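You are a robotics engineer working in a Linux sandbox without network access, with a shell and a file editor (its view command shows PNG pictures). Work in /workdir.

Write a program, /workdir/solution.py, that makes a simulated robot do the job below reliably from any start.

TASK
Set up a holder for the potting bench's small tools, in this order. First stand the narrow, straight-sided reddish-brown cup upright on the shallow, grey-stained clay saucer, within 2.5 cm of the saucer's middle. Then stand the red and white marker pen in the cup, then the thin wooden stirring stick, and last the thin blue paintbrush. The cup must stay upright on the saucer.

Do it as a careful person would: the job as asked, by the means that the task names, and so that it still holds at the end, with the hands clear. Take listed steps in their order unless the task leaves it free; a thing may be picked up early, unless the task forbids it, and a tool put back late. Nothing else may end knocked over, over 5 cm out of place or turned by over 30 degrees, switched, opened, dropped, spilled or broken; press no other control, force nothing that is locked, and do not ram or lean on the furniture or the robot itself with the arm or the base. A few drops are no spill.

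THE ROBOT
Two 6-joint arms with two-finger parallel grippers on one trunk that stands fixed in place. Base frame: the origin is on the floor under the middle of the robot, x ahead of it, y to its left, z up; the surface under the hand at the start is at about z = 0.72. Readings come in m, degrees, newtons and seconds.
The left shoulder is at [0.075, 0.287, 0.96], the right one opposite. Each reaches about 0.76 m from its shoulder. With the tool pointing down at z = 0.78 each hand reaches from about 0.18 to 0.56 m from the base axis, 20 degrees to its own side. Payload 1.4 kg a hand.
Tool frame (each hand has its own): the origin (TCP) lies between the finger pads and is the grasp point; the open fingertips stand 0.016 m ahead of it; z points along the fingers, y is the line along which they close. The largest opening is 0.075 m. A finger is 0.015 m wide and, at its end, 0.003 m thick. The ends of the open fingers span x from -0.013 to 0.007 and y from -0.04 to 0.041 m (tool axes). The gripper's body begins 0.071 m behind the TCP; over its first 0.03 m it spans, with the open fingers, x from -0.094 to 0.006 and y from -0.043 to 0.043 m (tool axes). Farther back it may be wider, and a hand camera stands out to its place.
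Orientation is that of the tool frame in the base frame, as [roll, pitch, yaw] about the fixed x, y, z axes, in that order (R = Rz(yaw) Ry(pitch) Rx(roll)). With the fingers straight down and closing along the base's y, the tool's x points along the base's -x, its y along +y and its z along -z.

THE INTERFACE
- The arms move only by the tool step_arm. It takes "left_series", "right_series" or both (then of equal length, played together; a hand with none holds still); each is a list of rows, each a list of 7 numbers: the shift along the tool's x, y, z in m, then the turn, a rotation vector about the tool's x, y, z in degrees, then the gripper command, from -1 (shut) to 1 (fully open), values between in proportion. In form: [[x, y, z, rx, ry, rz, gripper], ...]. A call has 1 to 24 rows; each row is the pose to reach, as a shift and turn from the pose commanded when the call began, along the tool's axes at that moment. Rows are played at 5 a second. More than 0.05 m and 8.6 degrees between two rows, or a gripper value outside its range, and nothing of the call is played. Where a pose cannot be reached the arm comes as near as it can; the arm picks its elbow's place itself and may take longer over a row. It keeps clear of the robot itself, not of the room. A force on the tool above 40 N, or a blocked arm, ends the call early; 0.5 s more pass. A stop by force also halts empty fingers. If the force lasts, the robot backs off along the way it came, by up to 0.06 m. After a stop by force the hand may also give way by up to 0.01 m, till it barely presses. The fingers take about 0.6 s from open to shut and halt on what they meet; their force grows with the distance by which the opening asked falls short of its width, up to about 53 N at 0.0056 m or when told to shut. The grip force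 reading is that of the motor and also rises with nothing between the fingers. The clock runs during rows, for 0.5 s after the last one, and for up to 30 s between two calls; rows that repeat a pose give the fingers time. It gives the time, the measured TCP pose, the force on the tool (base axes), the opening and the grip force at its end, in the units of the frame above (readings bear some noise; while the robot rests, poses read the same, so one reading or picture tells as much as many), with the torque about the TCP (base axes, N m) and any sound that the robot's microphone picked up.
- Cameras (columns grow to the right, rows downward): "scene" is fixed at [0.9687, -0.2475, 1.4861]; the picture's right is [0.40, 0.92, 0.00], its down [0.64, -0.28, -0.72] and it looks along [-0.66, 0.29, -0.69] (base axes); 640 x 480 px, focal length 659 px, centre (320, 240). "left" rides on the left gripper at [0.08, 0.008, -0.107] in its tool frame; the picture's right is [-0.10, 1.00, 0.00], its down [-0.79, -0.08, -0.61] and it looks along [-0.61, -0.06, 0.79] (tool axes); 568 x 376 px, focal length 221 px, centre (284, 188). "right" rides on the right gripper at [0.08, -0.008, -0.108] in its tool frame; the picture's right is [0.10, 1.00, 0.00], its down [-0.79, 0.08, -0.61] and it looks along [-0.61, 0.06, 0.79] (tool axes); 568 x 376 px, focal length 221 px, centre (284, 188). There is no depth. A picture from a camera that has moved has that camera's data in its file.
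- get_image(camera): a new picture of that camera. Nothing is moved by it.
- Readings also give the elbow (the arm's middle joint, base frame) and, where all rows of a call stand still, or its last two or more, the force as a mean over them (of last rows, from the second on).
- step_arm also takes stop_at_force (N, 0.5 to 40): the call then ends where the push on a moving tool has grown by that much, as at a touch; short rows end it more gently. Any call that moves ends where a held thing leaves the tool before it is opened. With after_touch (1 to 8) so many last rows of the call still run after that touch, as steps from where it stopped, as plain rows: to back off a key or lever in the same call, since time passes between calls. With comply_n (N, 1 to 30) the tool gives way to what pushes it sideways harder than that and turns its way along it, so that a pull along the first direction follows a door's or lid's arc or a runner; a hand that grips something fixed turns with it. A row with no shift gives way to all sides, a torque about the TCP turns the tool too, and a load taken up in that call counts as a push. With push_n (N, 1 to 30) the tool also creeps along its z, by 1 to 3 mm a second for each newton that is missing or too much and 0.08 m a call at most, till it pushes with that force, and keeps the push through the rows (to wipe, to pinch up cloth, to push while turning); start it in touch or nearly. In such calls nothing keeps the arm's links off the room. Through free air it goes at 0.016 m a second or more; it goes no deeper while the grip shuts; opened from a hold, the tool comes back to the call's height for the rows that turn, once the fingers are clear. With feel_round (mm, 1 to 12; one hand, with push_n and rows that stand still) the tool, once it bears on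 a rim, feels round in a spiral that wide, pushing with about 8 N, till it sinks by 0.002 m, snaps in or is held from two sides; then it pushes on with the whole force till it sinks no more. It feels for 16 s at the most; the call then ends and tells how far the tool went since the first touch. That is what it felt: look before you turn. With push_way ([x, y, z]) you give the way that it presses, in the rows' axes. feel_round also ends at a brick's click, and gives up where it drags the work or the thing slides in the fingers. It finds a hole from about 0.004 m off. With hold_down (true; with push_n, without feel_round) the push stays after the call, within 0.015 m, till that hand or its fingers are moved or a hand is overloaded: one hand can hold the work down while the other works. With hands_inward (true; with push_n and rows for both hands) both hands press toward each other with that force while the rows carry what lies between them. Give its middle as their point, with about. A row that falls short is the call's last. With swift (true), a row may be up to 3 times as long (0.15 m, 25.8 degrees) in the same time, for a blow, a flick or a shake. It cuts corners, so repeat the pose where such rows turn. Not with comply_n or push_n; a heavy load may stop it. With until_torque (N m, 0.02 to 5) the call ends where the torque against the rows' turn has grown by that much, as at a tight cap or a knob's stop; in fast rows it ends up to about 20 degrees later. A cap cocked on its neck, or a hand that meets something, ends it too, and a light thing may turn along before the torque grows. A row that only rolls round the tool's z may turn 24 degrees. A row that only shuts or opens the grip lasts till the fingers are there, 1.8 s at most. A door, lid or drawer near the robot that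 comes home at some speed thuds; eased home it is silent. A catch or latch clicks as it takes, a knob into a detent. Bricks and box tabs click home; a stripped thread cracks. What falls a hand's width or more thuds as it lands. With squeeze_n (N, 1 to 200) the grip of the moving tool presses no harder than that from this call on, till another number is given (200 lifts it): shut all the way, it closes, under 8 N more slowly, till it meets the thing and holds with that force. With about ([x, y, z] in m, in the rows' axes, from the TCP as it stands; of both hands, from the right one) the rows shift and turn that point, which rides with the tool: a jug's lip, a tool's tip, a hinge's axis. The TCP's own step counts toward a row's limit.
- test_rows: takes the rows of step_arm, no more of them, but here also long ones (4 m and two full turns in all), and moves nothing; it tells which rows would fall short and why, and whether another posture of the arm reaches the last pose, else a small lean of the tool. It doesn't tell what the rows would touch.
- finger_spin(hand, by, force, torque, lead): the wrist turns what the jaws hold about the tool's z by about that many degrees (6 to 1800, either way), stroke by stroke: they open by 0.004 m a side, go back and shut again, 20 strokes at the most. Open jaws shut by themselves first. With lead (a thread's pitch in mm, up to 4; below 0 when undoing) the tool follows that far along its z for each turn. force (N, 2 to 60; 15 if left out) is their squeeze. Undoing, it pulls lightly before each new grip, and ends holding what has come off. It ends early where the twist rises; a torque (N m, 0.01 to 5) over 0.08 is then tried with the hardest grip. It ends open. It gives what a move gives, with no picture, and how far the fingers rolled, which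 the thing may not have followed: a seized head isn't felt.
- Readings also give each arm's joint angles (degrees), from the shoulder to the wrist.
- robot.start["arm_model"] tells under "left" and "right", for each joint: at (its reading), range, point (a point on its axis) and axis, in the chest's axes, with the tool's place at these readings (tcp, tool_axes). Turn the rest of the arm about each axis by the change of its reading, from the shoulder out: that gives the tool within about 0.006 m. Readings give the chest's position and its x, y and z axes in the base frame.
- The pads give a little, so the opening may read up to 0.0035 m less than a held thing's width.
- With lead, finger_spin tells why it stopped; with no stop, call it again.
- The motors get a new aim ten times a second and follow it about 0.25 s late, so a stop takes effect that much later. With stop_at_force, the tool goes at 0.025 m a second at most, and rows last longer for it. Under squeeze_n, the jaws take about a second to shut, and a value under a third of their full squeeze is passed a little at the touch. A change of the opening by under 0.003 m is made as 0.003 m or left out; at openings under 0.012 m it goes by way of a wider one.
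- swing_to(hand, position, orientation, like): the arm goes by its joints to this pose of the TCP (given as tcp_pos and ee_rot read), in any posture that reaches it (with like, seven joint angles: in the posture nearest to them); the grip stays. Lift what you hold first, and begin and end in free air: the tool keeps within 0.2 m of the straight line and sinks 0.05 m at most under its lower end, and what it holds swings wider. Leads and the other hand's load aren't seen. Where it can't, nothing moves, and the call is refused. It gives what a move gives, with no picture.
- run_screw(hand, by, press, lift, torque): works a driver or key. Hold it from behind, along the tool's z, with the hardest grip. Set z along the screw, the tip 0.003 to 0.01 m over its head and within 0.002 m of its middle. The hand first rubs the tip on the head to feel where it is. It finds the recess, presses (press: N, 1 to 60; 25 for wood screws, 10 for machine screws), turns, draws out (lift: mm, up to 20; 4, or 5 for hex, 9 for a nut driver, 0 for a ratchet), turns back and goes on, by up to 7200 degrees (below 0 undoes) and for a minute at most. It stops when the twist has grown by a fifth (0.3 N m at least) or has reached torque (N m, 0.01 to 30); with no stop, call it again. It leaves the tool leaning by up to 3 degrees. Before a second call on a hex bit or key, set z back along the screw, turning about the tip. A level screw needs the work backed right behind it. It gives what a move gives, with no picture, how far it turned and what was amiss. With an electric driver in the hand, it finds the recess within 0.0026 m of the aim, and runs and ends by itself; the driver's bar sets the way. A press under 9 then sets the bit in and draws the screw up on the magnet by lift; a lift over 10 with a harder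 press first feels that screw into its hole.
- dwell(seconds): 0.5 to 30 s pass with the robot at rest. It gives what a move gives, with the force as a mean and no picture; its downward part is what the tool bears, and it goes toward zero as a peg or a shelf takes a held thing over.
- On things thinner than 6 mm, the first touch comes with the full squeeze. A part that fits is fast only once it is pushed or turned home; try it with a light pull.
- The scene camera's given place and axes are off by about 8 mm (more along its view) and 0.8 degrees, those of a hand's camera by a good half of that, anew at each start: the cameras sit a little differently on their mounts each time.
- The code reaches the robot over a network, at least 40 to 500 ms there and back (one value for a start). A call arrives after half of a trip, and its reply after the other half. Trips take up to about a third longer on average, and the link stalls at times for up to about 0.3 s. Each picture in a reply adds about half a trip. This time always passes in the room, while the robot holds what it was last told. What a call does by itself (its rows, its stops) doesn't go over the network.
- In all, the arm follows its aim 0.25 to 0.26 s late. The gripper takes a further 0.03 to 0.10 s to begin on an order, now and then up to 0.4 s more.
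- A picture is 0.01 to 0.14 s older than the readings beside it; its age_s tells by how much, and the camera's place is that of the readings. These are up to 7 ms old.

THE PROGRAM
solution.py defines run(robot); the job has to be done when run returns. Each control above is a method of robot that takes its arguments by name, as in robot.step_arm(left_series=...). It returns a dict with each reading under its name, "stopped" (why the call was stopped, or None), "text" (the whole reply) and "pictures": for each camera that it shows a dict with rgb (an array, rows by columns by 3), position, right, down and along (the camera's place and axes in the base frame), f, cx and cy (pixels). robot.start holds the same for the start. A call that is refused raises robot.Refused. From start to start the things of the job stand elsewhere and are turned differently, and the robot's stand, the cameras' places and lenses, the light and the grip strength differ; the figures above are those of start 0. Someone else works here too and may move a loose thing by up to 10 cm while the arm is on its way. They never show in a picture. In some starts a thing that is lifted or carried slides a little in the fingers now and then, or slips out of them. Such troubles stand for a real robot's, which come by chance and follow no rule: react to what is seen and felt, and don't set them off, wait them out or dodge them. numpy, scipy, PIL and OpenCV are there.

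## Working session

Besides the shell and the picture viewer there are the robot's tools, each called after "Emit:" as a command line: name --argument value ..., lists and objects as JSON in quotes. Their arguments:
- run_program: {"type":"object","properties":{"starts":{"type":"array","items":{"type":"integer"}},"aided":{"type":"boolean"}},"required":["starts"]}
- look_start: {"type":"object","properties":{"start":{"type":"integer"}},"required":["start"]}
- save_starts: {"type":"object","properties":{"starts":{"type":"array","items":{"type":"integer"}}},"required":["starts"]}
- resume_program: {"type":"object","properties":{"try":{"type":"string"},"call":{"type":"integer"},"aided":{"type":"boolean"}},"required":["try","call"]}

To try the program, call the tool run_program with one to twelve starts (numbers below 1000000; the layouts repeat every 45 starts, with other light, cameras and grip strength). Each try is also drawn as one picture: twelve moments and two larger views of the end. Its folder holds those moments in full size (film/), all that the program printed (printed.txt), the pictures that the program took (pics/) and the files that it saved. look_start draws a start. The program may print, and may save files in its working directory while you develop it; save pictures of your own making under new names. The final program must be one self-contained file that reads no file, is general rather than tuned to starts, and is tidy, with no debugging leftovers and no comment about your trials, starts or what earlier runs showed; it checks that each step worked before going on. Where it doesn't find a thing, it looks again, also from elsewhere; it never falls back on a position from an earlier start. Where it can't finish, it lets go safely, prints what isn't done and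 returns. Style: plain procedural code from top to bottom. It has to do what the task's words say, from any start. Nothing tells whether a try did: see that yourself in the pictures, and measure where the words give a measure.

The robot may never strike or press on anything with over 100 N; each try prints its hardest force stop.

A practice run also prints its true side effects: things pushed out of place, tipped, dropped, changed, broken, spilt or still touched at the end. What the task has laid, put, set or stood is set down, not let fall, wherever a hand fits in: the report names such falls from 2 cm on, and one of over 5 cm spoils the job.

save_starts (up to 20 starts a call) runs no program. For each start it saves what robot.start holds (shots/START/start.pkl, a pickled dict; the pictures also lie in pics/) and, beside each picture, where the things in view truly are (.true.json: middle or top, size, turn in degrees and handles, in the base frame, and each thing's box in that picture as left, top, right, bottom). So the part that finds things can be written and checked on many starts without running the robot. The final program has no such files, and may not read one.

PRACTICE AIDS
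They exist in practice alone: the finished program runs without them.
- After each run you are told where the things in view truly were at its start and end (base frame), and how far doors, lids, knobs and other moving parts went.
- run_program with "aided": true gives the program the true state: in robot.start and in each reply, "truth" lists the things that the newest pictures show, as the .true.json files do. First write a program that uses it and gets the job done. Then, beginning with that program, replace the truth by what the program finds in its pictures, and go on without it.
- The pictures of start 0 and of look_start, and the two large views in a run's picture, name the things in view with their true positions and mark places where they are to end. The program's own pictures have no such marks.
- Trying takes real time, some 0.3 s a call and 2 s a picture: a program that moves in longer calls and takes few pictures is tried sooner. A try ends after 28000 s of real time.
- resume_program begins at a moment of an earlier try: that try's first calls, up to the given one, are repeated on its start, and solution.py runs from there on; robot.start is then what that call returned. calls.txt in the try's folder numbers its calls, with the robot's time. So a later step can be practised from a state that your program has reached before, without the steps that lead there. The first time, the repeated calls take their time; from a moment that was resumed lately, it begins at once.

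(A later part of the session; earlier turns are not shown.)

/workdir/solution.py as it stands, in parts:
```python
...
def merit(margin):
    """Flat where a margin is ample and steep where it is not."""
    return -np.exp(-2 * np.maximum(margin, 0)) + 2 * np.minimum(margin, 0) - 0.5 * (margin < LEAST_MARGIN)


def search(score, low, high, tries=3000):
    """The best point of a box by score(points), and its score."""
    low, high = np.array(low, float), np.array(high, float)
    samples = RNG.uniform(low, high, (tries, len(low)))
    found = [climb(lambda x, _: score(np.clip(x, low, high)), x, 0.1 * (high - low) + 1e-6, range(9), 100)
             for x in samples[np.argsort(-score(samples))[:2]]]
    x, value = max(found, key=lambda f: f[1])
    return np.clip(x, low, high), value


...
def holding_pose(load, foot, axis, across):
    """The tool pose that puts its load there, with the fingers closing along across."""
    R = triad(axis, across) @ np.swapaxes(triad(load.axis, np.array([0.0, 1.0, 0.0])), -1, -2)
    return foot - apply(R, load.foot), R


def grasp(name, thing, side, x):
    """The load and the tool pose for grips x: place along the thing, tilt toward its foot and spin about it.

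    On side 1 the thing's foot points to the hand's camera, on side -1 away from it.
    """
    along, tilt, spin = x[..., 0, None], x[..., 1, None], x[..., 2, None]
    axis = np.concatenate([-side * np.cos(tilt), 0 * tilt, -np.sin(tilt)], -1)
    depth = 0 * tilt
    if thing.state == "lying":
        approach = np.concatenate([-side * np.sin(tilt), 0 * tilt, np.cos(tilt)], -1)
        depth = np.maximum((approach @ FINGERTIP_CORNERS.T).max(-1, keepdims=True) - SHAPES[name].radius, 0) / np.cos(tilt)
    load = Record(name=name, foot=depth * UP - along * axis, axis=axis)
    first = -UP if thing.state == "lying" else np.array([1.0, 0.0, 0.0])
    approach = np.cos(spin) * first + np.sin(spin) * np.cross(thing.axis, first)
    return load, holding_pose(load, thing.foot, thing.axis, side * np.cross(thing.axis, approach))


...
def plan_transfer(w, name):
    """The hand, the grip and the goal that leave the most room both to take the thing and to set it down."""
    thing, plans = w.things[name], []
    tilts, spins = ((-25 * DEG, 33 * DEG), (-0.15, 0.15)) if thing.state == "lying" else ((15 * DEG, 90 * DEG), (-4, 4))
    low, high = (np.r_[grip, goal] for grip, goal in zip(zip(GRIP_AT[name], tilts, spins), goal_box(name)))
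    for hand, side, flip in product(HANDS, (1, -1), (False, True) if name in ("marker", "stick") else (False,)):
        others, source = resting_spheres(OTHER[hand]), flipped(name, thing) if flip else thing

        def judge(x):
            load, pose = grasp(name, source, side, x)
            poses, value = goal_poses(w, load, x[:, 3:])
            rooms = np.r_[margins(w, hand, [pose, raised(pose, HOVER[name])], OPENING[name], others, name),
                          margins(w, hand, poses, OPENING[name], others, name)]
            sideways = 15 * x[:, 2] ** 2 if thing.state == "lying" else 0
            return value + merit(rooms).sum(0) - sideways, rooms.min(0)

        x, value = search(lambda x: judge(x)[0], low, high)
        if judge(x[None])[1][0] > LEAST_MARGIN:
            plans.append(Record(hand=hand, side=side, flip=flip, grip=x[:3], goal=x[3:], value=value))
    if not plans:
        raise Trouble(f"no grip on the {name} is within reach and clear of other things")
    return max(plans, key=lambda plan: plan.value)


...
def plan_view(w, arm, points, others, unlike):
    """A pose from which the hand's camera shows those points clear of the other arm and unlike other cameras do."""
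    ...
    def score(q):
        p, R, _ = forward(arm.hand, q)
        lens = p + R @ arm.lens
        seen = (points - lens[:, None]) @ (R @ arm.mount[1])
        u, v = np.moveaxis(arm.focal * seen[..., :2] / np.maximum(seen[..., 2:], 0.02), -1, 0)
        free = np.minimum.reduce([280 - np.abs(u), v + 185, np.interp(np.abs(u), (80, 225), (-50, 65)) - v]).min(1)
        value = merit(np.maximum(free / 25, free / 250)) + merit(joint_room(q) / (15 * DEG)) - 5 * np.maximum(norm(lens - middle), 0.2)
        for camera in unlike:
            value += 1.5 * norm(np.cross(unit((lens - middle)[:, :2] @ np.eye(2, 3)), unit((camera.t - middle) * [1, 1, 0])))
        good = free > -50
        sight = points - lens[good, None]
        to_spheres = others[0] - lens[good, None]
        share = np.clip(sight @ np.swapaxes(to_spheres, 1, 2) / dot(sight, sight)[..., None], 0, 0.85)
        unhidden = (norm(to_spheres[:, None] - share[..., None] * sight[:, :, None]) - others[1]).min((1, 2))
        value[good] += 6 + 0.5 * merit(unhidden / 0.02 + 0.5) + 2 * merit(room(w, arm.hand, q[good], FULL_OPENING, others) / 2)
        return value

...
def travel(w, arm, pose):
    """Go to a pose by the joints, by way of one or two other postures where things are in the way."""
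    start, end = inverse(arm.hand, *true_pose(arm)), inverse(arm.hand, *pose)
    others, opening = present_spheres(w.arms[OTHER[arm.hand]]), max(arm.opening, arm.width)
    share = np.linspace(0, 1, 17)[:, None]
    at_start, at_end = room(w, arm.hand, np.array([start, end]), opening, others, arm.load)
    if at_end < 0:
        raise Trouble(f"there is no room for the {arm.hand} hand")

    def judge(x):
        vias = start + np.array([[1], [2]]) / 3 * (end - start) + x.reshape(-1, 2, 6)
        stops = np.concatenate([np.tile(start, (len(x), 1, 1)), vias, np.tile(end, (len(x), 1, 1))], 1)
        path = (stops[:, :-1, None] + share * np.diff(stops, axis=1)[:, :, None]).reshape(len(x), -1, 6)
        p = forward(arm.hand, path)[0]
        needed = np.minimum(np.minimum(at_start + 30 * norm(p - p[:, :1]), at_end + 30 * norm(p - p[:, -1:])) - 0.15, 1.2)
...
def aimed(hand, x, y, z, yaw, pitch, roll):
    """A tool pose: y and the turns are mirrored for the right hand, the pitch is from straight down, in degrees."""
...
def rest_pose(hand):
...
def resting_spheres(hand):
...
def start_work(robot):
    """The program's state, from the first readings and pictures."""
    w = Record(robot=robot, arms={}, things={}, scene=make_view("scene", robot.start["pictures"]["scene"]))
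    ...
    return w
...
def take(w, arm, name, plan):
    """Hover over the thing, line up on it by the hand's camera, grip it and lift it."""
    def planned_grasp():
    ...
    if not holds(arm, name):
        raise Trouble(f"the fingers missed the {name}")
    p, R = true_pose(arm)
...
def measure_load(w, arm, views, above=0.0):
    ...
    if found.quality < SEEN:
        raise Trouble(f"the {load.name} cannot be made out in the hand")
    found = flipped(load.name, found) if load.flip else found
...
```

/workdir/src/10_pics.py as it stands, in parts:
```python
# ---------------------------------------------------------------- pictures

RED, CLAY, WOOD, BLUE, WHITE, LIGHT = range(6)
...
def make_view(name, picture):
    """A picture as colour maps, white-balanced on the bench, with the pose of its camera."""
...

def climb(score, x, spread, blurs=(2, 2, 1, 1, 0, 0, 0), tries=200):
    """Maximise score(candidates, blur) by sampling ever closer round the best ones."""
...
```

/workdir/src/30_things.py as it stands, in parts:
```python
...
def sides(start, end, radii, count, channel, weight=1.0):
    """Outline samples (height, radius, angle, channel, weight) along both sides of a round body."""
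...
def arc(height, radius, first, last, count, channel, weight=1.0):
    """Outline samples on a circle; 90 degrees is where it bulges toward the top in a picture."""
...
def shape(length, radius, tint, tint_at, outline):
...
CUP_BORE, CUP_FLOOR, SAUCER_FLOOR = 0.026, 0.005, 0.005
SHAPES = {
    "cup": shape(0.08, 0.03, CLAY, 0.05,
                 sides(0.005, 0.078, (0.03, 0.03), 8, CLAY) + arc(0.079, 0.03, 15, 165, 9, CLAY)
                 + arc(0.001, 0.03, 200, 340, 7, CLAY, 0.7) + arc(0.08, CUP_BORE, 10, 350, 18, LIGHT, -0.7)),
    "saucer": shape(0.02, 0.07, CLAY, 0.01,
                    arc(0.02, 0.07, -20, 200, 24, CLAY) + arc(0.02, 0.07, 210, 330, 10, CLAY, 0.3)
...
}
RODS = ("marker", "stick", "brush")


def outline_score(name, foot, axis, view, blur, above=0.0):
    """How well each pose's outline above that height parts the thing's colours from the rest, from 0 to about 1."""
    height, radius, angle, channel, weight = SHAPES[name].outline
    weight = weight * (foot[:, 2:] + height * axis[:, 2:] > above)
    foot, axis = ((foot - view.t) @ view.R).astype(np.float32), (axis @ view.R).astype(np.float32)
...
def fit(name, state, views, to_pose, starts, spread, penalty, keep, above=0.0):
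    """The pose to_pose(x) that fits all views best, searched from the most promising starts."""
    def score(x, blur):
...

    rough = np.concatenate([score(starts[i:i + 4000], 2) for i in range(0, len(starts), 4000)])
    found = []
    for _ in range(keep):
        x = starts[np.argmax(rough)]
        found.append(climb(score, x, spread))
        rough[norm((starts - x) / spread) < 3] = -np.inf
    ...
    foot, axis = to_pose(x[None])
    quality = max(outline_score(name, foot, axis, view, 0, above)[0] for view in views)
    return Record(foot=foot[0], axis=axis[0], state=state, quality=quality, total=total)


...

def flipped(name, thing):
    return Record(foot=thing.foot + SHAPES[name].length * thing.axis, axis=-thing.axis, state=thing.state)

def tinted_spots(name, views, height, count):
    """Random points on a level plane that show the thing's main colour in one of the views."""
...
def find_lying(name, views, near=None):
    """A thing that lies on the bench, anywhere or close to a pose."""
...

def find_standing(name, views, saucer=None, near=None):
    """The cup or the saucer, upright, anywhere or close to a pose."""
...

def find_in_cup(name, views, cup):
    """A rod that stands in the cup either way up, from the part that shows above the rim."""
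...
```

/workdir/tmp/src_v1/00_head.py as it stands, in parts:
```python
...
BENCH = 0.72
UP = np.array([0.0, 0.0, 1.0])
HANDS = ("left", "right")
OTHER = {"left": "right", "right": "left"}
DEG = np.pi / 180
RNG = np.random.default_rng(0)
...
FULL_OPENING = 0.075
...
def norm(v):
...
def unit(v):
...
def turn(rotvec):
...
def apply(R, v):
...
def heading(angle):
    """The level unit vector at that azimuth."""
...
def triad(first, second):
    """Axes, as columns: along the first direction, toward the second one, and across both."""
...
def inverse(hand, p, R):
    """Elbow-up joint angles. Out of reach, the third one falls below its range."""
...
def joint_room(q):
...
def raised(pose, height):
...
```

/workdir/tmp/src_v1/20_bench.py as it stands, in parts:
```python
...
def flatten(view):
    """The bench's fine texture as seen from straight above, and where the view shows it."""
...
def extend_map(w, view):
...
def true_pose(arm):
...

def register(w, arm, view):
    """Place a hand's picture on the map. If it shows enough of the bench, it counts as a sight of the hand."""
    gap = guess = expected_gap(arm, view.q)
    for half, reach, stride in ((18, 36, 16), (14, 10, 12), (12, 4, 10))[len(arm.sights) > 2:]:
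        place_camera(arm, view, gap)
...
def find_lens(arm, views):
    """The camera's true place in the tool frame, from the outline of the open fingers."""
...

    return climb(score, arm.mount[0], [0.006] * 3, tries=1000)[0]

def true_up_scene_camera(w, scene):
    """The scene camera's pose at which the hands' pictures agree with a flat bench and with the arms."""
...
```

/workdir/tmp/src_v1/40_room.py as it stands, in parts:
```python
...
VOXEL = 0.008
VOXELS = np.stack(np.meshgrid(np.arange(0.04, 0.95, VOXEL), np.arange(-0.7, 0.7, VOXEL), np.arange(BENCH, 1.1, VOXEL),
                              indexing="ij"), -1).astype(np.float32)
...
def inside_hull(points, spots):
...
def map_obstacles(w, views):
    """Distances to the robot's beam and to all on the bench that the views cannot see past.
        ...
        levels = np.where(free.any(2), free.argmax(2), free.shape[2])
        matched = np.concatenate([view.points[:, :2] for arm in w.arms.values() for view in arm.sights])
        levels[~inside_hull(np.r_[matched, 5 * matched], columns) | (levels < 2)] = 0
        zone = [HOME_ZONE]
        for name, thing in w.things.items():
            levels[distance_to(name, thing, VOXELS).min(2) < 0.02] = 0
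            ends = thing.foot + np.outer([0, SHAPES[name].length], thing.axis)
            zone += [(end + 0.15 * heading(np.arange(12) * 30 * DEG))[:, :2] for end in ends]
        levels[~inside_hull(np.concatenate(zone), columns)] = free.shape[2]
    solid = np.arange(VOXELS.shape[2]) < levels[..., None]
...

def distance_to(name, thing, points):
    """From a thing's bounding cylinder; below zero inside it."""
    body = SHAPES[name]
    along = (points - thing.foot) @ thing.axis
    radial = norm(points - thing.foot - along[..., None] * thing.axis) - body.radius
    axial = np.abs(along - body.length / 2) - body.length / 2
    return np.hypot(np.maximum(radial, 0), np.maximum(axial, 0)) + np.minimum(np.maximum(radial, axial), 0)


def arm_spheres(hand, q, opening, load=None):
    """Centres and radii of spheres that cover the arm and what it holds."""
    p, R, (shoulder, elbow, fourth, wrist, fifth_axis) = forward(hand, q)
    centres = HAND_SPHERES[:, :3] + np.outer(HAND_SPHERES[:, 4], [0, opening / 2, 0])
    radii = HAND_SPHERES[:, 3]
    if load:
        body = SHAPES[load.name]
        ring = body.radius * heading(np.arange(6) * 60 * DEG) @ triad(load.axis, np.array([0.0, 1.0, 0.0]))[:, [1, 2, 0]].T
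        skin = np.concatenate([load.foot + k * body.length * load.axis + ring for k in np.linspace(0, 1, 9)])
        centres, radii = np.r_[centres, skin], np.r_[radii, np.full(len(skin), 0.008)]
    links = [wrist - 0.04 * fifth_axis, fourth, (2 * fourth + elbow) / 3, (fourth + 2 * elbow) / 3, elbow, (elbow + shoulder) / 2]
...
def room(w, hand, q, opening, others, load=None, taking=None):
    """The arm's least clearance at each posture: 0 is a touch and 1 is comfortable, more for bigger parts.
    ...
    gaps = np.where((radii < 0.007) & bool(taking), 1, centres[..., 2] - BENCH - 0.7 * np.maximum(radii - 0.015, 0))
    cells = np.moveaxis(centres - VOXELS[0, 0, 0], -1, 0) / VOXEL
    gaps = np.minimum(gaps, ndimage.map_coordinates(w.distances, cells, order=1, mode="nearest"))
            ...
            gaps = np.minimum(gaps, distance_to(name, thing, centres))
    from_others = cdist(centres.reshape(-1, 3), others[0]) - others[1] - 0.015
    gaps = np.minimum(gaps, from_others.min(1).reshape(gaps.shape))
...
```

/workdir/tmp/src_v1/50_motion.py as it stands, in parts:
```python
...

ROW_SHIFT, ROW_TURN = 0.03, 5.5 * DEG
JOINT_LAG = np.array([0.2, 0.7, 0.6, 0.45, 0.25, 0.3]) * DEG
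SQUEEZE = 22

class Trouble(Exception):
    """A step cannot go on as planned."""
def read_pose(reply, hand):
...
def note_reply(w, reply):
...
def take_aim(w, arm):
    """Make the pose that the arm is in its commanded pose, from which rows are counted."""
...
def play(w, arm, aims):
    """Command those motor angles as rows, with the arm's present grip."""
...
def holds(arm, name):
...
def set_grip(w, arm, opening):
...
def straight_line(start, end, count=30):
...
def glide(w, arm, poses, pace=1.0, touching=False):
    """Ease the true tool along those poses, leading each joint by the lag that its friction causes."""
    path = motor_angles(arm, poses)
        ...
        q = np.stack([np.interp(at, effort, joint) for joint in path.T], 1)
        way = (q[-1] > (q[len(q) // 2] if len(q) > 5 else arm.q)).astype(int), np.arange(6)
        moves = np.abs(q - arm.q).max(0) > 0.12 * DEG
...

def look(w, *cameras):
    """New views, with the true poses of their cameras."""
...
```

```bash
cd /workdir; python3 - <<'E'
def sub(f,a,b,c=1):
    s=open(f).read(); assert s.count(a)>=1,(f,a); open(f,'w').write(s.replace(a,b) if c==0 else s.replace(a,b,c))
def cut(f,a,b,new):
    s=open(f).read(); i=s.index(a); j=s.index(b,i) if b else len(s); open(f,'w').write(s[:i]+new+s[j:])
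f='src/30_things.py'
sub(f,'''                 sides(0.005, 0.078, (0.03, 0.03), 8, CLAY) + arc(0.079, 0.03, 15, 165, 9, CLAY)
                 + arc(0.001, 0.03, 200, 340, 7, CLAY, 0.7) + arc(0.08, CUP_BORE, 10, 350, 18, LIGHT, -0.7)),''',
'''                 sides(0.005, 0.078, (0.03, 0.03), 8, CLAY) + arc(0.079, 0.03, 15, 165, 7, CLAY, 0.6)
                 + arc(0.001, 0.029, 200, 340, 7, CLAY, 0.7) + arc(0.08, CUP_BORE, 10, 350, 18, LIGHT, -1)
                 + arc(0.08, 0.03, 15, 345, 12, LIGHT, 0.5)),''')
sub(f,'''RODS = ("marker", "stick", "brush")
''','''RODS = ("marker", "stick", "brush")
CUP_DEPTH = SHAPES["cup"].length - CUP_FLOOR


def ends(name, thing):
    return thing.foot + np.outer([0, SHAPES[name].length], thing.axis)
''')
sub(f,'''    rough = np.concatenate([score(starts[i:i + 4000], 2) for i in range(0, len(starts), 4000)])
''','''    coarse = 2 if name in RODS else 1
    rough = np.concatenate([score(starts[i:i + 4000], coarse) for i in range(0, len(starts), 4000)])
''')
sub(f,'''found.append(climb(score, x, spread))''','''found.append(climb(score, x, spread, (coarse, coarse, 1, 1, 0, 0, 0)))''')
sub(f,'''    quality = max(outline_score(name, foot, axis, view, 0, above)[0] for view in views)
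    return Record(foot=foot[0], axis=axis[0], state=state, quality=quality, total=total)
''','''    scores = [outline_score(name, foot, axis, view, 0, above)[0] for view in views]
    return Record(foot=foot[0], axis=axis[0], state=state, total=total, quality=max(scores), view=views[np.argmax(scores)])
''')
cut(f,'def flipped','def tinted_spots','')
cut(f,'def find_in_cup',None,'''def find_propped(name, views, flat):
    """A thing that rests on other things, from the flat pose that looks like it in one view."""
    body = SHAPES[name]
    anchor = flat.foot + body.tint_at * flat.axis
    sight = unit(flat.view.t - anchor)
    frame = triad(flat.axis, sight)

    def to_pose(x):
        axis = turn(x[:, 3:] @ frame[:, 1:].T) @ flat.axis
        return anchor + x[:, :1] * axis + x[:, 1:2] * sight + x[:, 2:3] * frame[:, 2] - body.tint_at * axis, axis

    def penalty(x):
        foot, axis = to_pose(x)
        lowest = foot[:, 2] + np.minimum(body.length * axis[:, 2], 0) - body.radius * norm(axis[:, :2]) - BENCH
        return 0.1 * len(views) ** 0.5 + 60 * np.maximum(-lowest - 0.002, 0) + 2 * np.maximum(lowest, 0)

    starts = RNG.uniform([-0.02, 0, -0.002, -0.02, -1.2], [0.02, 0.12, 0.002, 0.02, 1.2], (12000, 5))
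    starts[::2] *= [1, 0.3, 1, 1, 0.3]
    return fit(name, "propped", views, to_pose, starts, [0.005, 0.004, 0.002, 0.02, 0.05], penalty, 3)


def find_in_cup(name, views, cup):
    """A rod that stands in the cup either way up, from the part that shows above the rim."""
    body = SHAPES[name]

    def to_pose(x):
        foot = cup.foot + np.c_[x[:, :2], CUP_FLOOR + np.abs(x[:, 4])]
        axis = unit(np.c_[x[:, 2:4] - x[:, :2], CUP_DEPTH - np.abs(x[:, 4])])
        flip = x[:, 5:] > 0
        return foot + flip * body.length * axis, np.where(flip, -axis, axis)

    def penalty(x):
        outside = np.maximum(np.maximum(norm(x[:, :2]), norm(x[:, 2:4])) + body.radius - CUP_BORE - 0.002, 0)
        return 60 * outside + 8 * np.abs(x[:, 4])

    offsets = heading(RNG.uniform(0, 2 * np.pi, (4000, 2)))[..., :2] * RNG.uniform(0, 1, (4000, 2, 1)) ** 0.3
    starts = np.c_[offsets.reshape(-1, 4) * (CUP_BORE - body.radius), np.zeros(4000), RNG.choice([-1, 1], 4000)]
    return fit(name, "in cup", views, to_pose, starts, [0.004] * 4 + [0.002, 0.01], penalty, 4,
               cup.foot[2] + SHAPES["cup"].length + 0.003)


def find_close(name, views, thing, pivot, across, above=0.0):
    """A thing close to a pose; most likely it has slid along itself or swung about the line across through the pivot."""
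    frame = triad(thing.axis, across)

    def to_pose(x):
        swing = turn(x[:, 3:] @ frame[:, 1:].T)
        return pivot + swing @ (thing.foot - pivot) + x[:, :3] @ frame.T, swing @ thing.axis

    doubt = np.array([0.006, 0.003, 0.003, 0.08, 0.02])
    starts = RNG.normal(size=(6000, 5)) * doubt * RNG.uniform(0.3, [3, 1.5, 1.5, 3, 1.5], (6000, 5))
    return fit(name, thing.state, views, to_pose, starts, [0.004, 0.002, 0.002, 0.03, 0.015],
               lambda x: 0.02 * np.log1p((x / doubt) ** 2).sum(1) + 0.01 * ((x / doubt)[:, [1, 2, 4]] ** 2).sum(1), 3, above)


def find_anywhere(w, name, views):
    """The best fit of a thing in any state that it can be in, or None if it is not to be seen."""
    cup, found = w.things.get("cup"), []
    if name not in RODS:
        found.append(find_standing(name, views, w.things.get("saucer") if name == "cup" else None))
    elif cup and cup.state == "standing":
        found.append(find_in_cup(name, views, cup))
    if name != "saucer":
        found.append(find_lying(name, views))
        found.append(find_propped(name, views, found[-1]))
    best = max(found, key=lambda thing: thing.total)
    return best if best.quality > FOUND else None


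def find_again(w, name, views):
    """A thing where it was, or where someone has put it since, or None if it is not to be seen."""
    old = w.things[name]
    if old.state == "in cup":
        near = elsewhere = find_in_cup(name, views, w.things["cup"])
    elif old.state == "propped":
        near = elsewhere = find_close(name, views, old, ends(name, old).mean(0), np.cross(old.axis, UP))
    elif old.state == "lying":
        near, elsewhere = find_lying(name, views, old), find_lying(name, views)
    else:
        saucer = w.things["saucer"] if name == "cup" else None
        near, elsewhere = find_standing(name, views, saucer, old), find_standing(name, views, saucer)
    if elsewhere.quality > FOUND and elsewhere.total > near.total + 0.1:
        return elsewhere
    return near if near.quality > SEEN else None
''')
sub(f,'''CUP_DEPTH = SHAPES["cup"].length - CUP_FLOOR
''','''CUP_DEPTH = SHAPES["cup"].length - CUP_FLOOR
SEEN, FOUND = 0.22, 0.38  # least quality of a fit where a thing is expected, and anywhere else
''')
sub('src/10_pics.py','def climb(score, x, spread, blurs=(2, 2, 1, 1, 0, 0, 0), tries=200):','def climb(score, x, spread, blurs, tries=200):')
sub('src/20_bench.py','[0.006] * 3, tries=1000)','[0.006] * 3, (2, 2, 1, 1, 0, 0, 0), 1000)')
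f='src/40_room.py'
sub(f,'''        matched = np.concatenate([view.points[:, :2] for arm in w.arms.values() for view in arm.sights])
        levels[~inside_hull(np.r_[matched, 5 * matched], columns) | (levels < 2)] = 0
''','''        levels[~inside_hull(np.r_[w.bare_spots, 5 * w.bare_spots], columns) | (levels < 2)] = 0
''')
sub(f,'''            ends = thing.foot + np.outer([0, SHAPES[name].length], thing.axis)
            zone += [(end + 0.15 * heading(np.arange(12) * 30 * DEG))[:, :2] for end in ends]
''','''            zone += [(end + 0.15 * heading(np.arange(12) * 30 * DEG))[:, :2] for end in ends(name, thing)]
''')
cut(f,'def distance_to','def arm_spheres','''def distance_to(name, thing, points):
    """From a thing's bounding cylinder, less the saucer's hollow; below zero inside it."""
    body = SHAPES[name]
    along = (points - thing.foot) @ thing.axis
    radial = norm(points - thing.foot - along[..., None] * thing.axis) - body.radius
    length = np.interp(radial, (-0.02, -0.006), (SAUCER_FLOOR, body.length)) if name == "saucer" else body.length
    axial = np.abs(along - length / 2) - length / 2
    return np.hypot(np.maximum(radial, 0), np.maximum(axial, 0)) + np.minimum(np.maximum(radial, axial), 0)


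def clearance(w, points, ignored):
    """Distance to the nearest obstacle or thing."""
    cells = np.moveaxis(points - VOXELS[0, 0, 0], -1, 0) / VOXEL
    gaps = [distance_to(name, thing, points) for name, thing in w.things.items() if name != ignored]
    return np.min(gaps + [ndimage.map_coordinates(w.distances, cells, order=1, mode="nearest")], 0)


''')
cut(f,'    cells = np.moveaxis(centres','    from_others','''    gaps = np.minimum(gaps, clearance(w, centres, taking))
''')
sub(f,'np.full(len(skin), 0.008)','np.full(len(skin), 0.007)')

f='src/50_motion.py'
sub(f,'''ROW_SHIFT, ROW_TURN = 0.03, 5.5 * DEG
JOINT_LAG = np.array([0.2, 0.7, 0.6, 0.45, 0.25, 0.3]) * DEG
''','''ROW_SHIFT, ROW_TURN = 0.036, 6.5 * DEG
JOINT_LAG = np.array([0.18, 0.72, 0.38, 0.37, 0.3, 0.28]) * DEG
''')
cut(f,'        way = (q[-1]','def look','''        way = np.sign(q[-1] - (q[len(q) // 2] if len(q) > 5 else arm.q)) * (np.abs(q - arm.q).max(0) > 0.15 * DEG)
        lead = arm.aim - arm.q
        lead = lead + np.minimum(np.arange(1, len(q) + 1) / 2, 1)[:, None] * (arm.sag + way * JOINT_LAG - lead)
        play(w, arm, np.r_[q + lead, (q + lead)[-1:]])
        if not touching:
            arm.sag = np.clip(arm.sag + 0.5 * (q[-1] - arm.q), -2 * DEG, 2 * DEG)


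def move_straight(w, arm, pose, pace=0.3, tolerance=np.inf, touching=False):
    """Move the true tool there in a straight line, and correct it until it is within the tolerance."""
    for _ in range(4):
        glide(w, arm, straight_line(true_pose(arm), pose), pace, touching)
        miss = norm(true_pose(arm)[0] - pose[0])
        if miss < tolerance:
            break
        if miss > 0.025:
            raise Trouble(f"something is in the way of the {arm.hand} hand")


''')
sub(f,'leading each joint by the lag that its friction causes."""','leading each joint by its sag and by the lag of its friction."""')
sub(f,'''            register(w, arm, view)
        views.append(view)''','''            register(w, arm, view)
        if view.exact:
            extend_map(w, view)
        views.append(view)''')
E
cat > src/60_plan.py <<'E'


# ---------------------------------------------------------------- planning

PLACE = {"cup": "saucer", "marker": "cup", "stick": "cup", "brush": "cup"}
GRIP_AT = {"cup": (0.042, 0.06), "marker": (0.1, 0.124), "stick": (0.125, 0.168), "brush": (0.135, 0.185)}
OPENING = {"cup": FULL_OPENING, "marker": 0.04, "stick": 0.028, "brush": 0.028}
HOVER = {"cup": 0.08, "marker": 0.05, "stick": 0.05, "brush": 0.05}
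STAGES = {"saucer": (0.045,), "cup": (CUP_DEPTH + 0.035, CUP_DEPTH + 0.01, CUP_DEPTH - 0.025), "bench": (0.04,)}
FINGERTIP_CORNERS = np.array([[0.006, 0, 0.0145], [-0.005, 0, 0.015]])
LEAST_MARGIN = 0.4


def merit(margin):
    """Flat where a margin is ample and steep where it is not."""
    return -np.exp(-2 * np.maximum(margin, 0)) + 2 * np.minimum(margin, 0) - 0.5 * (margin < LEAST_MARGIN)


def search(score, low, high, tries=3000):
    """The best point of a box by score(points), and its score."""
    low, high = np.array(low, float), np.array(high, float)
    samples = RNG.uniform(low, high, (tries, len(low)))
    found = [climb(lambda x, _: score(np.clip(x, low, high)), x, 0.1 * (high - low), range(9), 100)
             for x in samples[np.argsort(-score(samples))[:2]]]
    x, value = max(found, key=lambda f: f[1])
    return np.clip(x, low, high), value


def margins(w, hand, name, poses, others):
    """The least joint margin and the least room over several poses of each candidate for handling a thing."""
    q = np.stack([inverse(hand, *pose) for pose in poses])
    joints = joint_room(q).min(0) / (15 * DEG)
    space = np.full(len(joints), -1.0)
    space[joints > 0] = room(w, hand, q[:, joints > 0], OPENING[name], others, taking=name).min(0).clip(-1)
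    return np.stack([joints, space])


def holding_pose(load, foot, axis, across):
    """The tool pose that puts its load there, with the fingers closing along across."""
    R = triad(axis, across) @ np.swapaxes(triad(load.axis, np.array([0.0, 1.0, 0.0])), -1, -2)
    return foot - apply(R, load.foot), R


def grasp(name, thing, plan, x):
    """The load and the tool pose for grips x: place along the thing, tilt toward its foot and spin about it.

    On the plan's side 1 the thing's foot points to the hand's camera, on side -1 away from it.
    """
    along, tilt, spin = x[..., 0, None], x[..., 1, None], x[..., 2, None]
    axis = np.concatenate([-plan.side * np.cos(tilt), 0 * tilt, -np.sin(tilt)], -1)
    first, depth = np.array([1.0, 0.0, 0.0]), 0 * tilt
    if thing.state != "standing":
        down = np.concatenate([-plan.side * np.sin(tilt), 0 * tilt, np.cos(tilt)], -1)
        tips = (down @ FINGERTIP_CORNERS.T).max(-1, keepdims=True) - 0.003 * (thing.state == "propped")
        first, depth = triad(thing.axis, -UP)[:, 1], np.maximum(tips - SHAPES[name].radius, 0) / np.cos(tilt)
    load = Record(name=name, foot=depth * UP - along * axis, axis=axis, state=thing.state, side=plan.side, flip=plan.flip)
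    approach = np.cos(spin) * first + np.sin(spin) * np.cross(thing.axis, first)
    return load, holding_pose(load, thing.foot, thing.axis, plan.side * np.cross(thing.axis, approach))


def goal_box(name, place):
    """Limits of a goal: a spin, then a spot on the bench or a rod's offsets at the cup's floor and rim."""
    if place == "bench":
        return [-4, 0.25, -0.4], [4, 0.6, 0.4]
    offsets = [CUP_BORE - SHAPES[name].radius] * 4 if place == "cup" else []
    return -np.r_[4, offsets], np.r_[4, offsets]


def goal_on_bench(w, load, y):
    body, way = SHAPES[load.name], heading(y[..., 0])
    middle = np.concatenate([y[..., 1:], BENCH + 0 * y[..., :1]], -1)
    if load.state == "standing":
        pose = holding_pose(load, middle, UP, way)
    else:
        pose = holding_pose(load, middle + body.radius * UP - body.length / 2 * way, way, load.side * np.cross(UP, way))
    line = middle[..., None, :] + np.linspace(-0.5, 0.5, 7)[:, None] * body.length * way[..., None, :]
    from_bare = cdist(line.reshape(-1, 3)[:, :2], w.bare_spots).min(1).reshape(line.shape[:-1]).max(-1)
    space = clearance(w, line, load.name).min(-1) - body.radius
    return pose, UP, merit(space / 0.07) + merit((0.04 - from_bare) / 0.015)


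def goal_in_cup(w, load, y):
    cup, body = w.things["cup"], SHAPES[load.name]
    at_floor, at_rim = (np.concatenate([y[..., i:i + 2], 0 * y[..., :1]], -1) for i in (1, 3))
    bottom, axis = cup.foot + (CUP_FLOOR + 0.001) * UP + at_floor, unit(CUP_DEPTH * UP + at_rim - at_floor)
    pose = holding_pose(load, bottom + load.flip * body.length * axis, -axis if load.flip else axis, heading(y[..., 0]))
    value = 2 * merit((CUP_BORE - body.radius - np.maximum(norm(at_floor) - 0.004, norm(at_rim))) / 0.01)
    line = bottom[..., None, :] + np.linspace(0, body.length + 0.05, 40)[:, None] * axis[..., None, :]
    away = unit(cup.foot * [1, 1, 0])
    for name, thing in w.things.items():
        if thing.state == "in cup":
            value = value + 1.5 * merit((distance_to(name, thing, line).min(-1) - body.radius + 0.004) / 0.009)
        elif name in RODS and name != load.name:
            offset = (cup.foot - ends(name, thing).mean(0)) * [1, 1, 0]
            away = away + unit(offset) * np.clip(2.5 - norm(offset) / 0.08, 0, 1)
    return pose, axis / axis[..., 2:], value + 0.3 * np.tanh(axis @ unit(away) / 0.15) * (load.name != RODS[-1])


def goal_poses(w, load, place, y):
    """For goals y: the tool poses at the stages on the way down, at the bottom and backed off, and the merit of that way."""
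    if place == "saucer":
        pose, way, value = holding_pose(load, w.things["saucer"].foot + SAUCER_FLOOR * UP, UP, heading(y[..., 0])), UP, 0
    else:
        pose, way, value = (goal_in_cup if place == "cup" else goal_on_bench)(w, load, y)
    p, R = pose
    back = (p - 0.07 * R[..., 2] + 0.015 * UP, R) if place == "cup" else raised(pose, HOVER[load.name])
    return [(p + height * way, R) for height in STAGES[place]], pose, back, value


def plan_transfer(w, name, place):
    """The hand, the grip and the goal that leave the most room to take the thing and to set it down, or None."""
    thing, length, plans = w.things[name], SHAPES[name].length, []
    along = np.array((0.36 * length, GRIP_AT[name][1]) if place == "bench" else GRIP_AT[name])
    tilts, spins = {"standing": ((15 * DEG, 90 * DEG), (-4, 4)), "lying": ((-40 * DEG, 40 * DEG), (-0.15, 0.15)),
                    "propped": ((-40 * DEG, 40 * DEG), (-0.8, 0.8))}[thing.state]
    for hand, side, flip in product(HANDS, (1, -1), (False, True) if name in ("marker", "stick") else (False,)):
        plan, others = Record(hand=hand, side=side, flip=flip, place=place), resting_spheres(OTHER[hand])

        def judge(x):
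            load, pose = grasp(name, thing, plan, x)
            stages, down, back, value = goal_poses(w, load, place, x[:, 3:])
            rooms = np.r_[margins(w, hand, name, [pose, raised(pose, HOVER[name])], others),
                          margins(w, hand, name, [stages[0], down, back], others)]
            sideways = 15 * x[:, 2] ** 2 * (thing.state == "lying")
            return value + merit(rooms).sum(0) - sideways, rooms.min(0)

        grips = zip(length - along[::-1] if flip else along, tilts, spins)
        x, plan.value = search(lambda x: judge(x)[0], *(np.r_[grip, goal] for grip, goal in zip(grips, goal_box(name, place))))
        plan.grip, plan.goal = x[:3], x[3:]
        if judge(x[None])[1][0] > LEAST_MARGIN:
            plans.append(plan)
    return max(plans, key=lambda plan: plan.value, default=None)


def plan_goal(w, arm, place, last=None):
    """The goal for the load as it now sits in the hand, close to the last goal if there is one."""
    load, others = arm.load, resting_spheres(OTHER[arm.hand])

    def judge(y):
        stages, down, back, value = goal_poses(w, load, place, y)
        rooms = margins(w, arm.hand, load.name, [stages[0], down, back], others)
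        change = 0 if last is None else 3 * (1 - np.cos(y[:, 0] - last[0])) + norm(y[:, 1:] - last[1:]) ** 2 / 0.05**2
        return value + merit(rooms).sum(0) - change, rooms.min(0)

    y = search(lambda y: judge(y)[0], *goal_box(load.name, place))[0]
    if judge(y[None])[1][0] < LEAST_MARGIN / 2:
        raise Trouble(f"the {load.name} cannot be brought to the {place} as it is held")
    return y


E
sed -n '/^def plan_view/,$p' tmp/src_v1/60_plan.py >> src/60_plan.py
python3 - <<'E'
def sub(f,a,b,c=1):
    s=open(f).read(); assert s.count(a)>=1,(f,a); open(f,'w').write(s.replace(a,b) if c==0 else s.replace(a,b,c))
f='/workdir/src/60_plan.py'
sub(f,'merit(np.maximum(free / 25, free / 250))','merit(np.maximum(free / 35, free / 250))')
sub(f,'''    if at_end < 0:
''','''    if joint_room(end) < 0 or room(w, arm.hand, end, opening, others) < 0:
''')
E
cat > src/70_job.py <<'E'


# ---------------------------------------------------------------- the job

ORDER = ("cup",) + RODS
SURVEY_POSES = np.array([(0.3, 0.22, 1.0, -15, 0, 0), (0.38, 0.1, 0.96, -30, 15, 60), (0.4, 0.2, 0.97, -15, 35, 0),
                         (0.38, 0.1, 0.96, -30, 15, -60)])
SURVEY_SCATTER = np.array([0.05, 0.08, 0.02, 20, 10, 15])
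OFF_MIDDLE = 0.018
ATTEMPTS = 12


def start_work(robot):
    """The program's state, from the first readings and pictures."""
    w = Record(robot=robot, arms={}, things={}, surveys=0, scene=make_view("scene", robot.start["pictures"]["scene"]))
    w.map = flatten(w.scene)
    for hand in HANDS:
        p, R = read_pose(robot.start, hand)
        view = make_view(hand, robot.start["pictures"][hand])
        mount = (view.t - p) @ R, R.T @ view.R
        w.arms[hand] = Record(hand=hand, mount=mount, lens=mount[0], focal=view.f, sights=[], sag=np.zeros(6),
                              opening=FULL_OPENING, load=None, way_out=None)
    note_reply(w, robot.start)
    map_obstacles(w, [])
    return w


def park(w, arm):
    if norm(true_pose(arm)[0] - rest_pose(arm.hand)[0]) > 0.03:
        travel(w, arm, rest_pose(arm.hand))


def calibrate(w, views):
    """True up the three cameras from a scene view and the hands' views of the bench."""
    scene, hand_views = views[0], views[1:]
    for hand, arm in w.arms.items():
        if not arm.sights:
            raise Trouble(f"the {hand} camera cannot make out the bench")
        arm.lens = find_lens(arm, [view for view in hand_views if view.name == hand])
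    w.scene = true_up_scene_camera(w, scene)
    scene.t, scene.R = w.scene.t, w.scene.R
    w.map = flatten(scene)
    for view in hand_views:
        register(w, w.arms[view.name], view, fresh=False)
        if view.exact:
            extend_map(w, view)


def survey(w):
    """Look over the bench with all cameras, from other places each time, and find the things and the obstacles."""
    views = look(w, "scene")
    for hand, arm in w.arms.items():
        arm.opening = FULL_OPENING
        for numbers in SURVEY_POSES + RNG.uniform(-1, 1, SURVEY_POSES.shape) * SURVEY_SCATTER * (w.surveys > 0):
            pose = aimed(hand, *numbers)
            if has_room(w, arm, pose, 1):
                travel(w, arm, pose)
                views += look(w, hand)
        park(w, arm)
    if not w.surveys:
        calibrate(w, views)
    w.surveys += 1
    views += look(w, "scene")
    w.things = {}
    for name in ("saucer",) + ORDER:
        found = find_anywhere(w, name, views)
        if found:
            w.things[name] = found
    spots = np.concatenate([view.points[:, :2] for arm in w.arms.values() for view in arm.sights])
    w.bare_spots = np.unique(np.round(spots / 0.02), axis=0) * 0.02
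    map_obstacles(w, views)


def check(w, name, views, limit=0.015):
    """Make sure that the views show a thing within the limit of where it was, and note its pose."""
    old, found = w.things[name], find_again(w, name, views)
    if not found:
        raise Trouble(f"the {name} is not to be seen where it should be")
    w.things[name] = found
    if found.state != "in cup" and norm(ends(name, found) - ends(name, old)).max() > limit:
        raise Trouble(f"the {name} has moved")


def is_done(w, name):
    thing, place = w.things.get(name), w.things.get(PLACE[name])
    if name == "cup":
        return bool(thing and place) and thing.state == "standing" and norm((thing.foot - place.foot)[:2]) < OFF_MIDDLE
    return bool(thing) and thing.state == "in cup"


def take(w, arm, name, plan):
    """Hover over the thing, line up on it by the hand's camera, grip it and lift it."""
    arm.opening = OPENING[name]
    hover = raised(grasp(name, w.things[name], plan, plan.grip)[1], HOVER[name])
    travel(w, arm, hover)
    for _ in range(3):
        check(w, name, look(w, arm.hand, "scene"))
        load, pose = grasp(name, w.things[name], plan, plan.grip)
        hover = raised(pose, HOVER[name])
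        if norm(hover[0] - true_pose(arm)[0]) < 0.007:
            break
        move_straight(w, arm, hover, tolerance=0.003)
    arm.way_out = hover
    move_straight(w, arm, raised(pose, 0.045 if name == "cup" else 0.014), tolerance=0.0025)
    move_straight(w, arm, raised(pose, -0.002), pace=0.15, touching=True)
    set_grip(w, arm, 0)
    if not holds(arm, name):
        raise Trouble(f"the fingers missed the {name}")
    p, R = true_pose(arm)
    load.foot, load.axis = (pose[0] + pose[1] @ load.foot - p) @ R * [1, 0, 1], unit(pose[1] @ load.axis @ R * [1, 0, 1])
    arm.load, load.sag = load, arm.sag
    w.things = {key: thing for key, thing in w.things.items() if key != name and (name, thing.state) != ("cup", "in cup")}
    move_straight(w, arm, raised(pose, 0.05))
    arm.way_out = None


def load_pose(arm):
    p, R = true_pose(arm)
    return Record(foot=p + R @ arm.load.foot, axis=R @ arm.load.axis, state="held")


def measure_load(arm, views, above):
    """Note how the load now sits in the hand, from what shows of it above that height."""
    load, (p, R) = arm.load, true_pose(arm)
    found = find_close(load.name, views, load_pose(arm), p, R[:, 1], above)
    if found.quality < SEEN:
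        raise Trouble(f"the {load.name} cannot be made out in the hand")
    load.foot, load.axis = (found.foot - p) @ R, found.axis @ R


def release(w, arm, down, back, state):
    """Lower the load until it stands, let go and back off."""
    load = arm.load
    move_straight(w, arm, raised(down, -0.001), pace=0.2, touching=True)
    if load.name == "cup":
        arm.sag = load.sag
        move_straight(w, arm, raised(true_pose(arm), -0.002), touching=True)
    w.things[load.name] = thing = load_pose(arm)
    thing.state, arm.load, arm.way_out = state, None, back
    set_grip(w, arm, OPENING[load.name])
    move_straight(w, arm, back, touching=True)
    arm.way_out = None


def lay_down(w, arm):
    """Put the load down on an open part of the bench."""
    name, state = arm.load.name, "standing" if arm.load.state == "standing" else "lying"
    (above,), down, back, _ = goal_poses(w, arm.load, "bench", plan_goal(w, arm, "bench"))
    travel(w, arm, above)
    move_straight(w, arm, raised(down, 0.012), tolerance=0.004)
    release(w, arm, down, back, state)
    check(w, name, look(w, arm.hand, "scene"), 0.03)


def watch(w, arm, place, views_needed):
    """Look at the load and its place with all three cameras, and note where they are."""
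    views = [view for view in look(w, "scene", OTHER[arm.hand], arm.hand) if view.exact or view.name != arm.hand]
    check(w, place, views, np.inf)
    inside = ends(arm.load.name, load_pose(arm))[:, 2].min() < w.things[place].foot[2] + SHAPES[place].length
    measure_load(arm, views, (w.things[place].foot[2] + SHAPES[place].length + 0.003) * inside)
    for name in RODS[:views_needed]:
        if is_done(w, name):
            check(w, name, views)


def bring(w, arm, place, goal):
    """Carry the load to above its place and post the other hand where it sees both; returns the goal for the way down."""
    watcher, name = w.arms[OTHER[arm.hand]], arm.load.name
    for _ in range(3):
        goal = plan_goal(w, arm, place, goal)
        stages, down, back, _ = goal_poses(w, arm.load, place, goal)
        park(w, watcher)
        travel(w, arm, stages[0])
        swept = [arm_spheres(arm.hand, inverse(arm.hand, *pose), OPENING[name]) for pose in stages + [down, back]]
        points = w.things[place].foot + np.outer([SHAPES[place].length / 2, STAGES[place][0] + 0.07], UP)
        travel(w, watcher, plan_view(w, watcher, points, [np.concatenate(part) for part in zip(*swept)], [w.scene]))
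        watch(w, arm, place, len(RODS))
        goal = plan_goal(w, arm, place, goal)
        above = goal_poses(w, arm.load, place, goal)[0][0]
        if norm(above[0] - true_pose(arm)[0]) < 0.04 and has_room(w, arm, above, 0.3):
            travel(w, arm, above)
            return goal
    raise Trouble(f"the {name} cannot be brought to the {place}")


def set_down(w, arm, place, goal):
    """Lower the load to its place in stages, lining it up at each, and let go."""
    name = arm.load.name
    goal = bring(w, arm, place, goal)
    stages, down, back, _ = goal_poses(w, arm.load, place, goal)
    arm.way_out = stages[0]
    for stage in range(1, len(stages)):
        for _ in range(3):
            inside = stage == len(stages) - 1
            move_straight(w, arm, stages[stage], 0.2, np.inf if inside else 0.0025, inside)
            watch(w, arm, place, 0)
            stages, down, back, _ = goal_poses(w, arm.load, place, goal)
            gap = stages[stage][0] + stages[stage][1] @ arm.load.foot - load_pose(arm).foot
            if norm(gap[:2]) < (0.012 if inside else 0.004):
                break
            if inside or norm(gap) > 0.02:
                raise Trouble(f"the {name} is not in line with the {place}")
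    release(w, arm, down, back, "standing" if place == "saucer" else "in cup")
    views = look(w, "scene", OTHER[arm.hand])
    for other in ORDER[:ORDER.index(name) + 1]:
        check(w, other, views, 0.03)


def do_step(w, name):
    """Bring a thing to its place; if no grip serves for that, lay it down in the open first."""
    for needed in (name, PLACE[name]):
        if needed not in w.things:
            raise Trouble(f"the {needed} is nowhere to be seen")
    plan = plan_transfer(w, name, PLACE[name]) or plan_transfer(w, name, "bench")
    if not plan:
        raise Trouble(f"no grip on the {name} is within reach and clear of other things")
    arm = w.arms[plan.hand]
    take(w, arm, name, plan)
    if plan.place == "bench":
        lay_down(w, arm)
    else:
        set_down(w, arm, plan.place, plan.goal)
    park(w, w.arms[OTHER[arm.hand]])
    park(w, arm)
    views = look(w, "scene")
    for other, thing in list(w.things.items()):
        if thing.state != "propped" and other in ("saucer", "cup", name) + ORDER:
            check(w, other, views)
            if thing.state == "in cup":
                w.things[other] = thing


def withdraw(w):
    """Back the hands out of wherever they are, put down what they hold and park them."""
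    for arm in w.arms.values():
        if arm.load and not holds(arm, arm.load.name):
            arm.sag, arm.load = arm.load.sag, None
        if arm.way_out:
            way_out, arm.way_out = arm.way_out, None
            if not arm.load and not arm.opening:
                set_grip(w, arm, min(arm.width + 0.02, FULL_OPENING))
            move_straight(w, arm, way_out, touching=True)
        take_aim(w, arm)
    for arm in sorted(w.arms.values(), key=lambda arm: arm.opening, reverse=True):
        if arm.load:
            lay_down(w, arm)
        park(w, arm)


def run(robot):
    w = start_work(robot)
    for attempt in range(ATTEMPTS + 1):
        try:
            withdraw(w)
            if attempt < ATTEMPTS:
                survey(w)
                for name in ORDER:
                    for _ in range(3):
                        if not is_done(w, name):
                            do_step(w, name)
                    if not is_done(w, name):
                        raise Trouble(f"the {name} is not in its place")
            break
        except (Trouble, robot.Refused) as trouble:
            print(f"Starting over from what is done: {trouble}.")
    undone = [name for name in ORDER if not is_done(w, name)]
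    print("Not in place: " + ", ".join(undone) + "." if undone else "The cup stands on the saucer with all three tools in it.")
E
```

```text
(no output)
```

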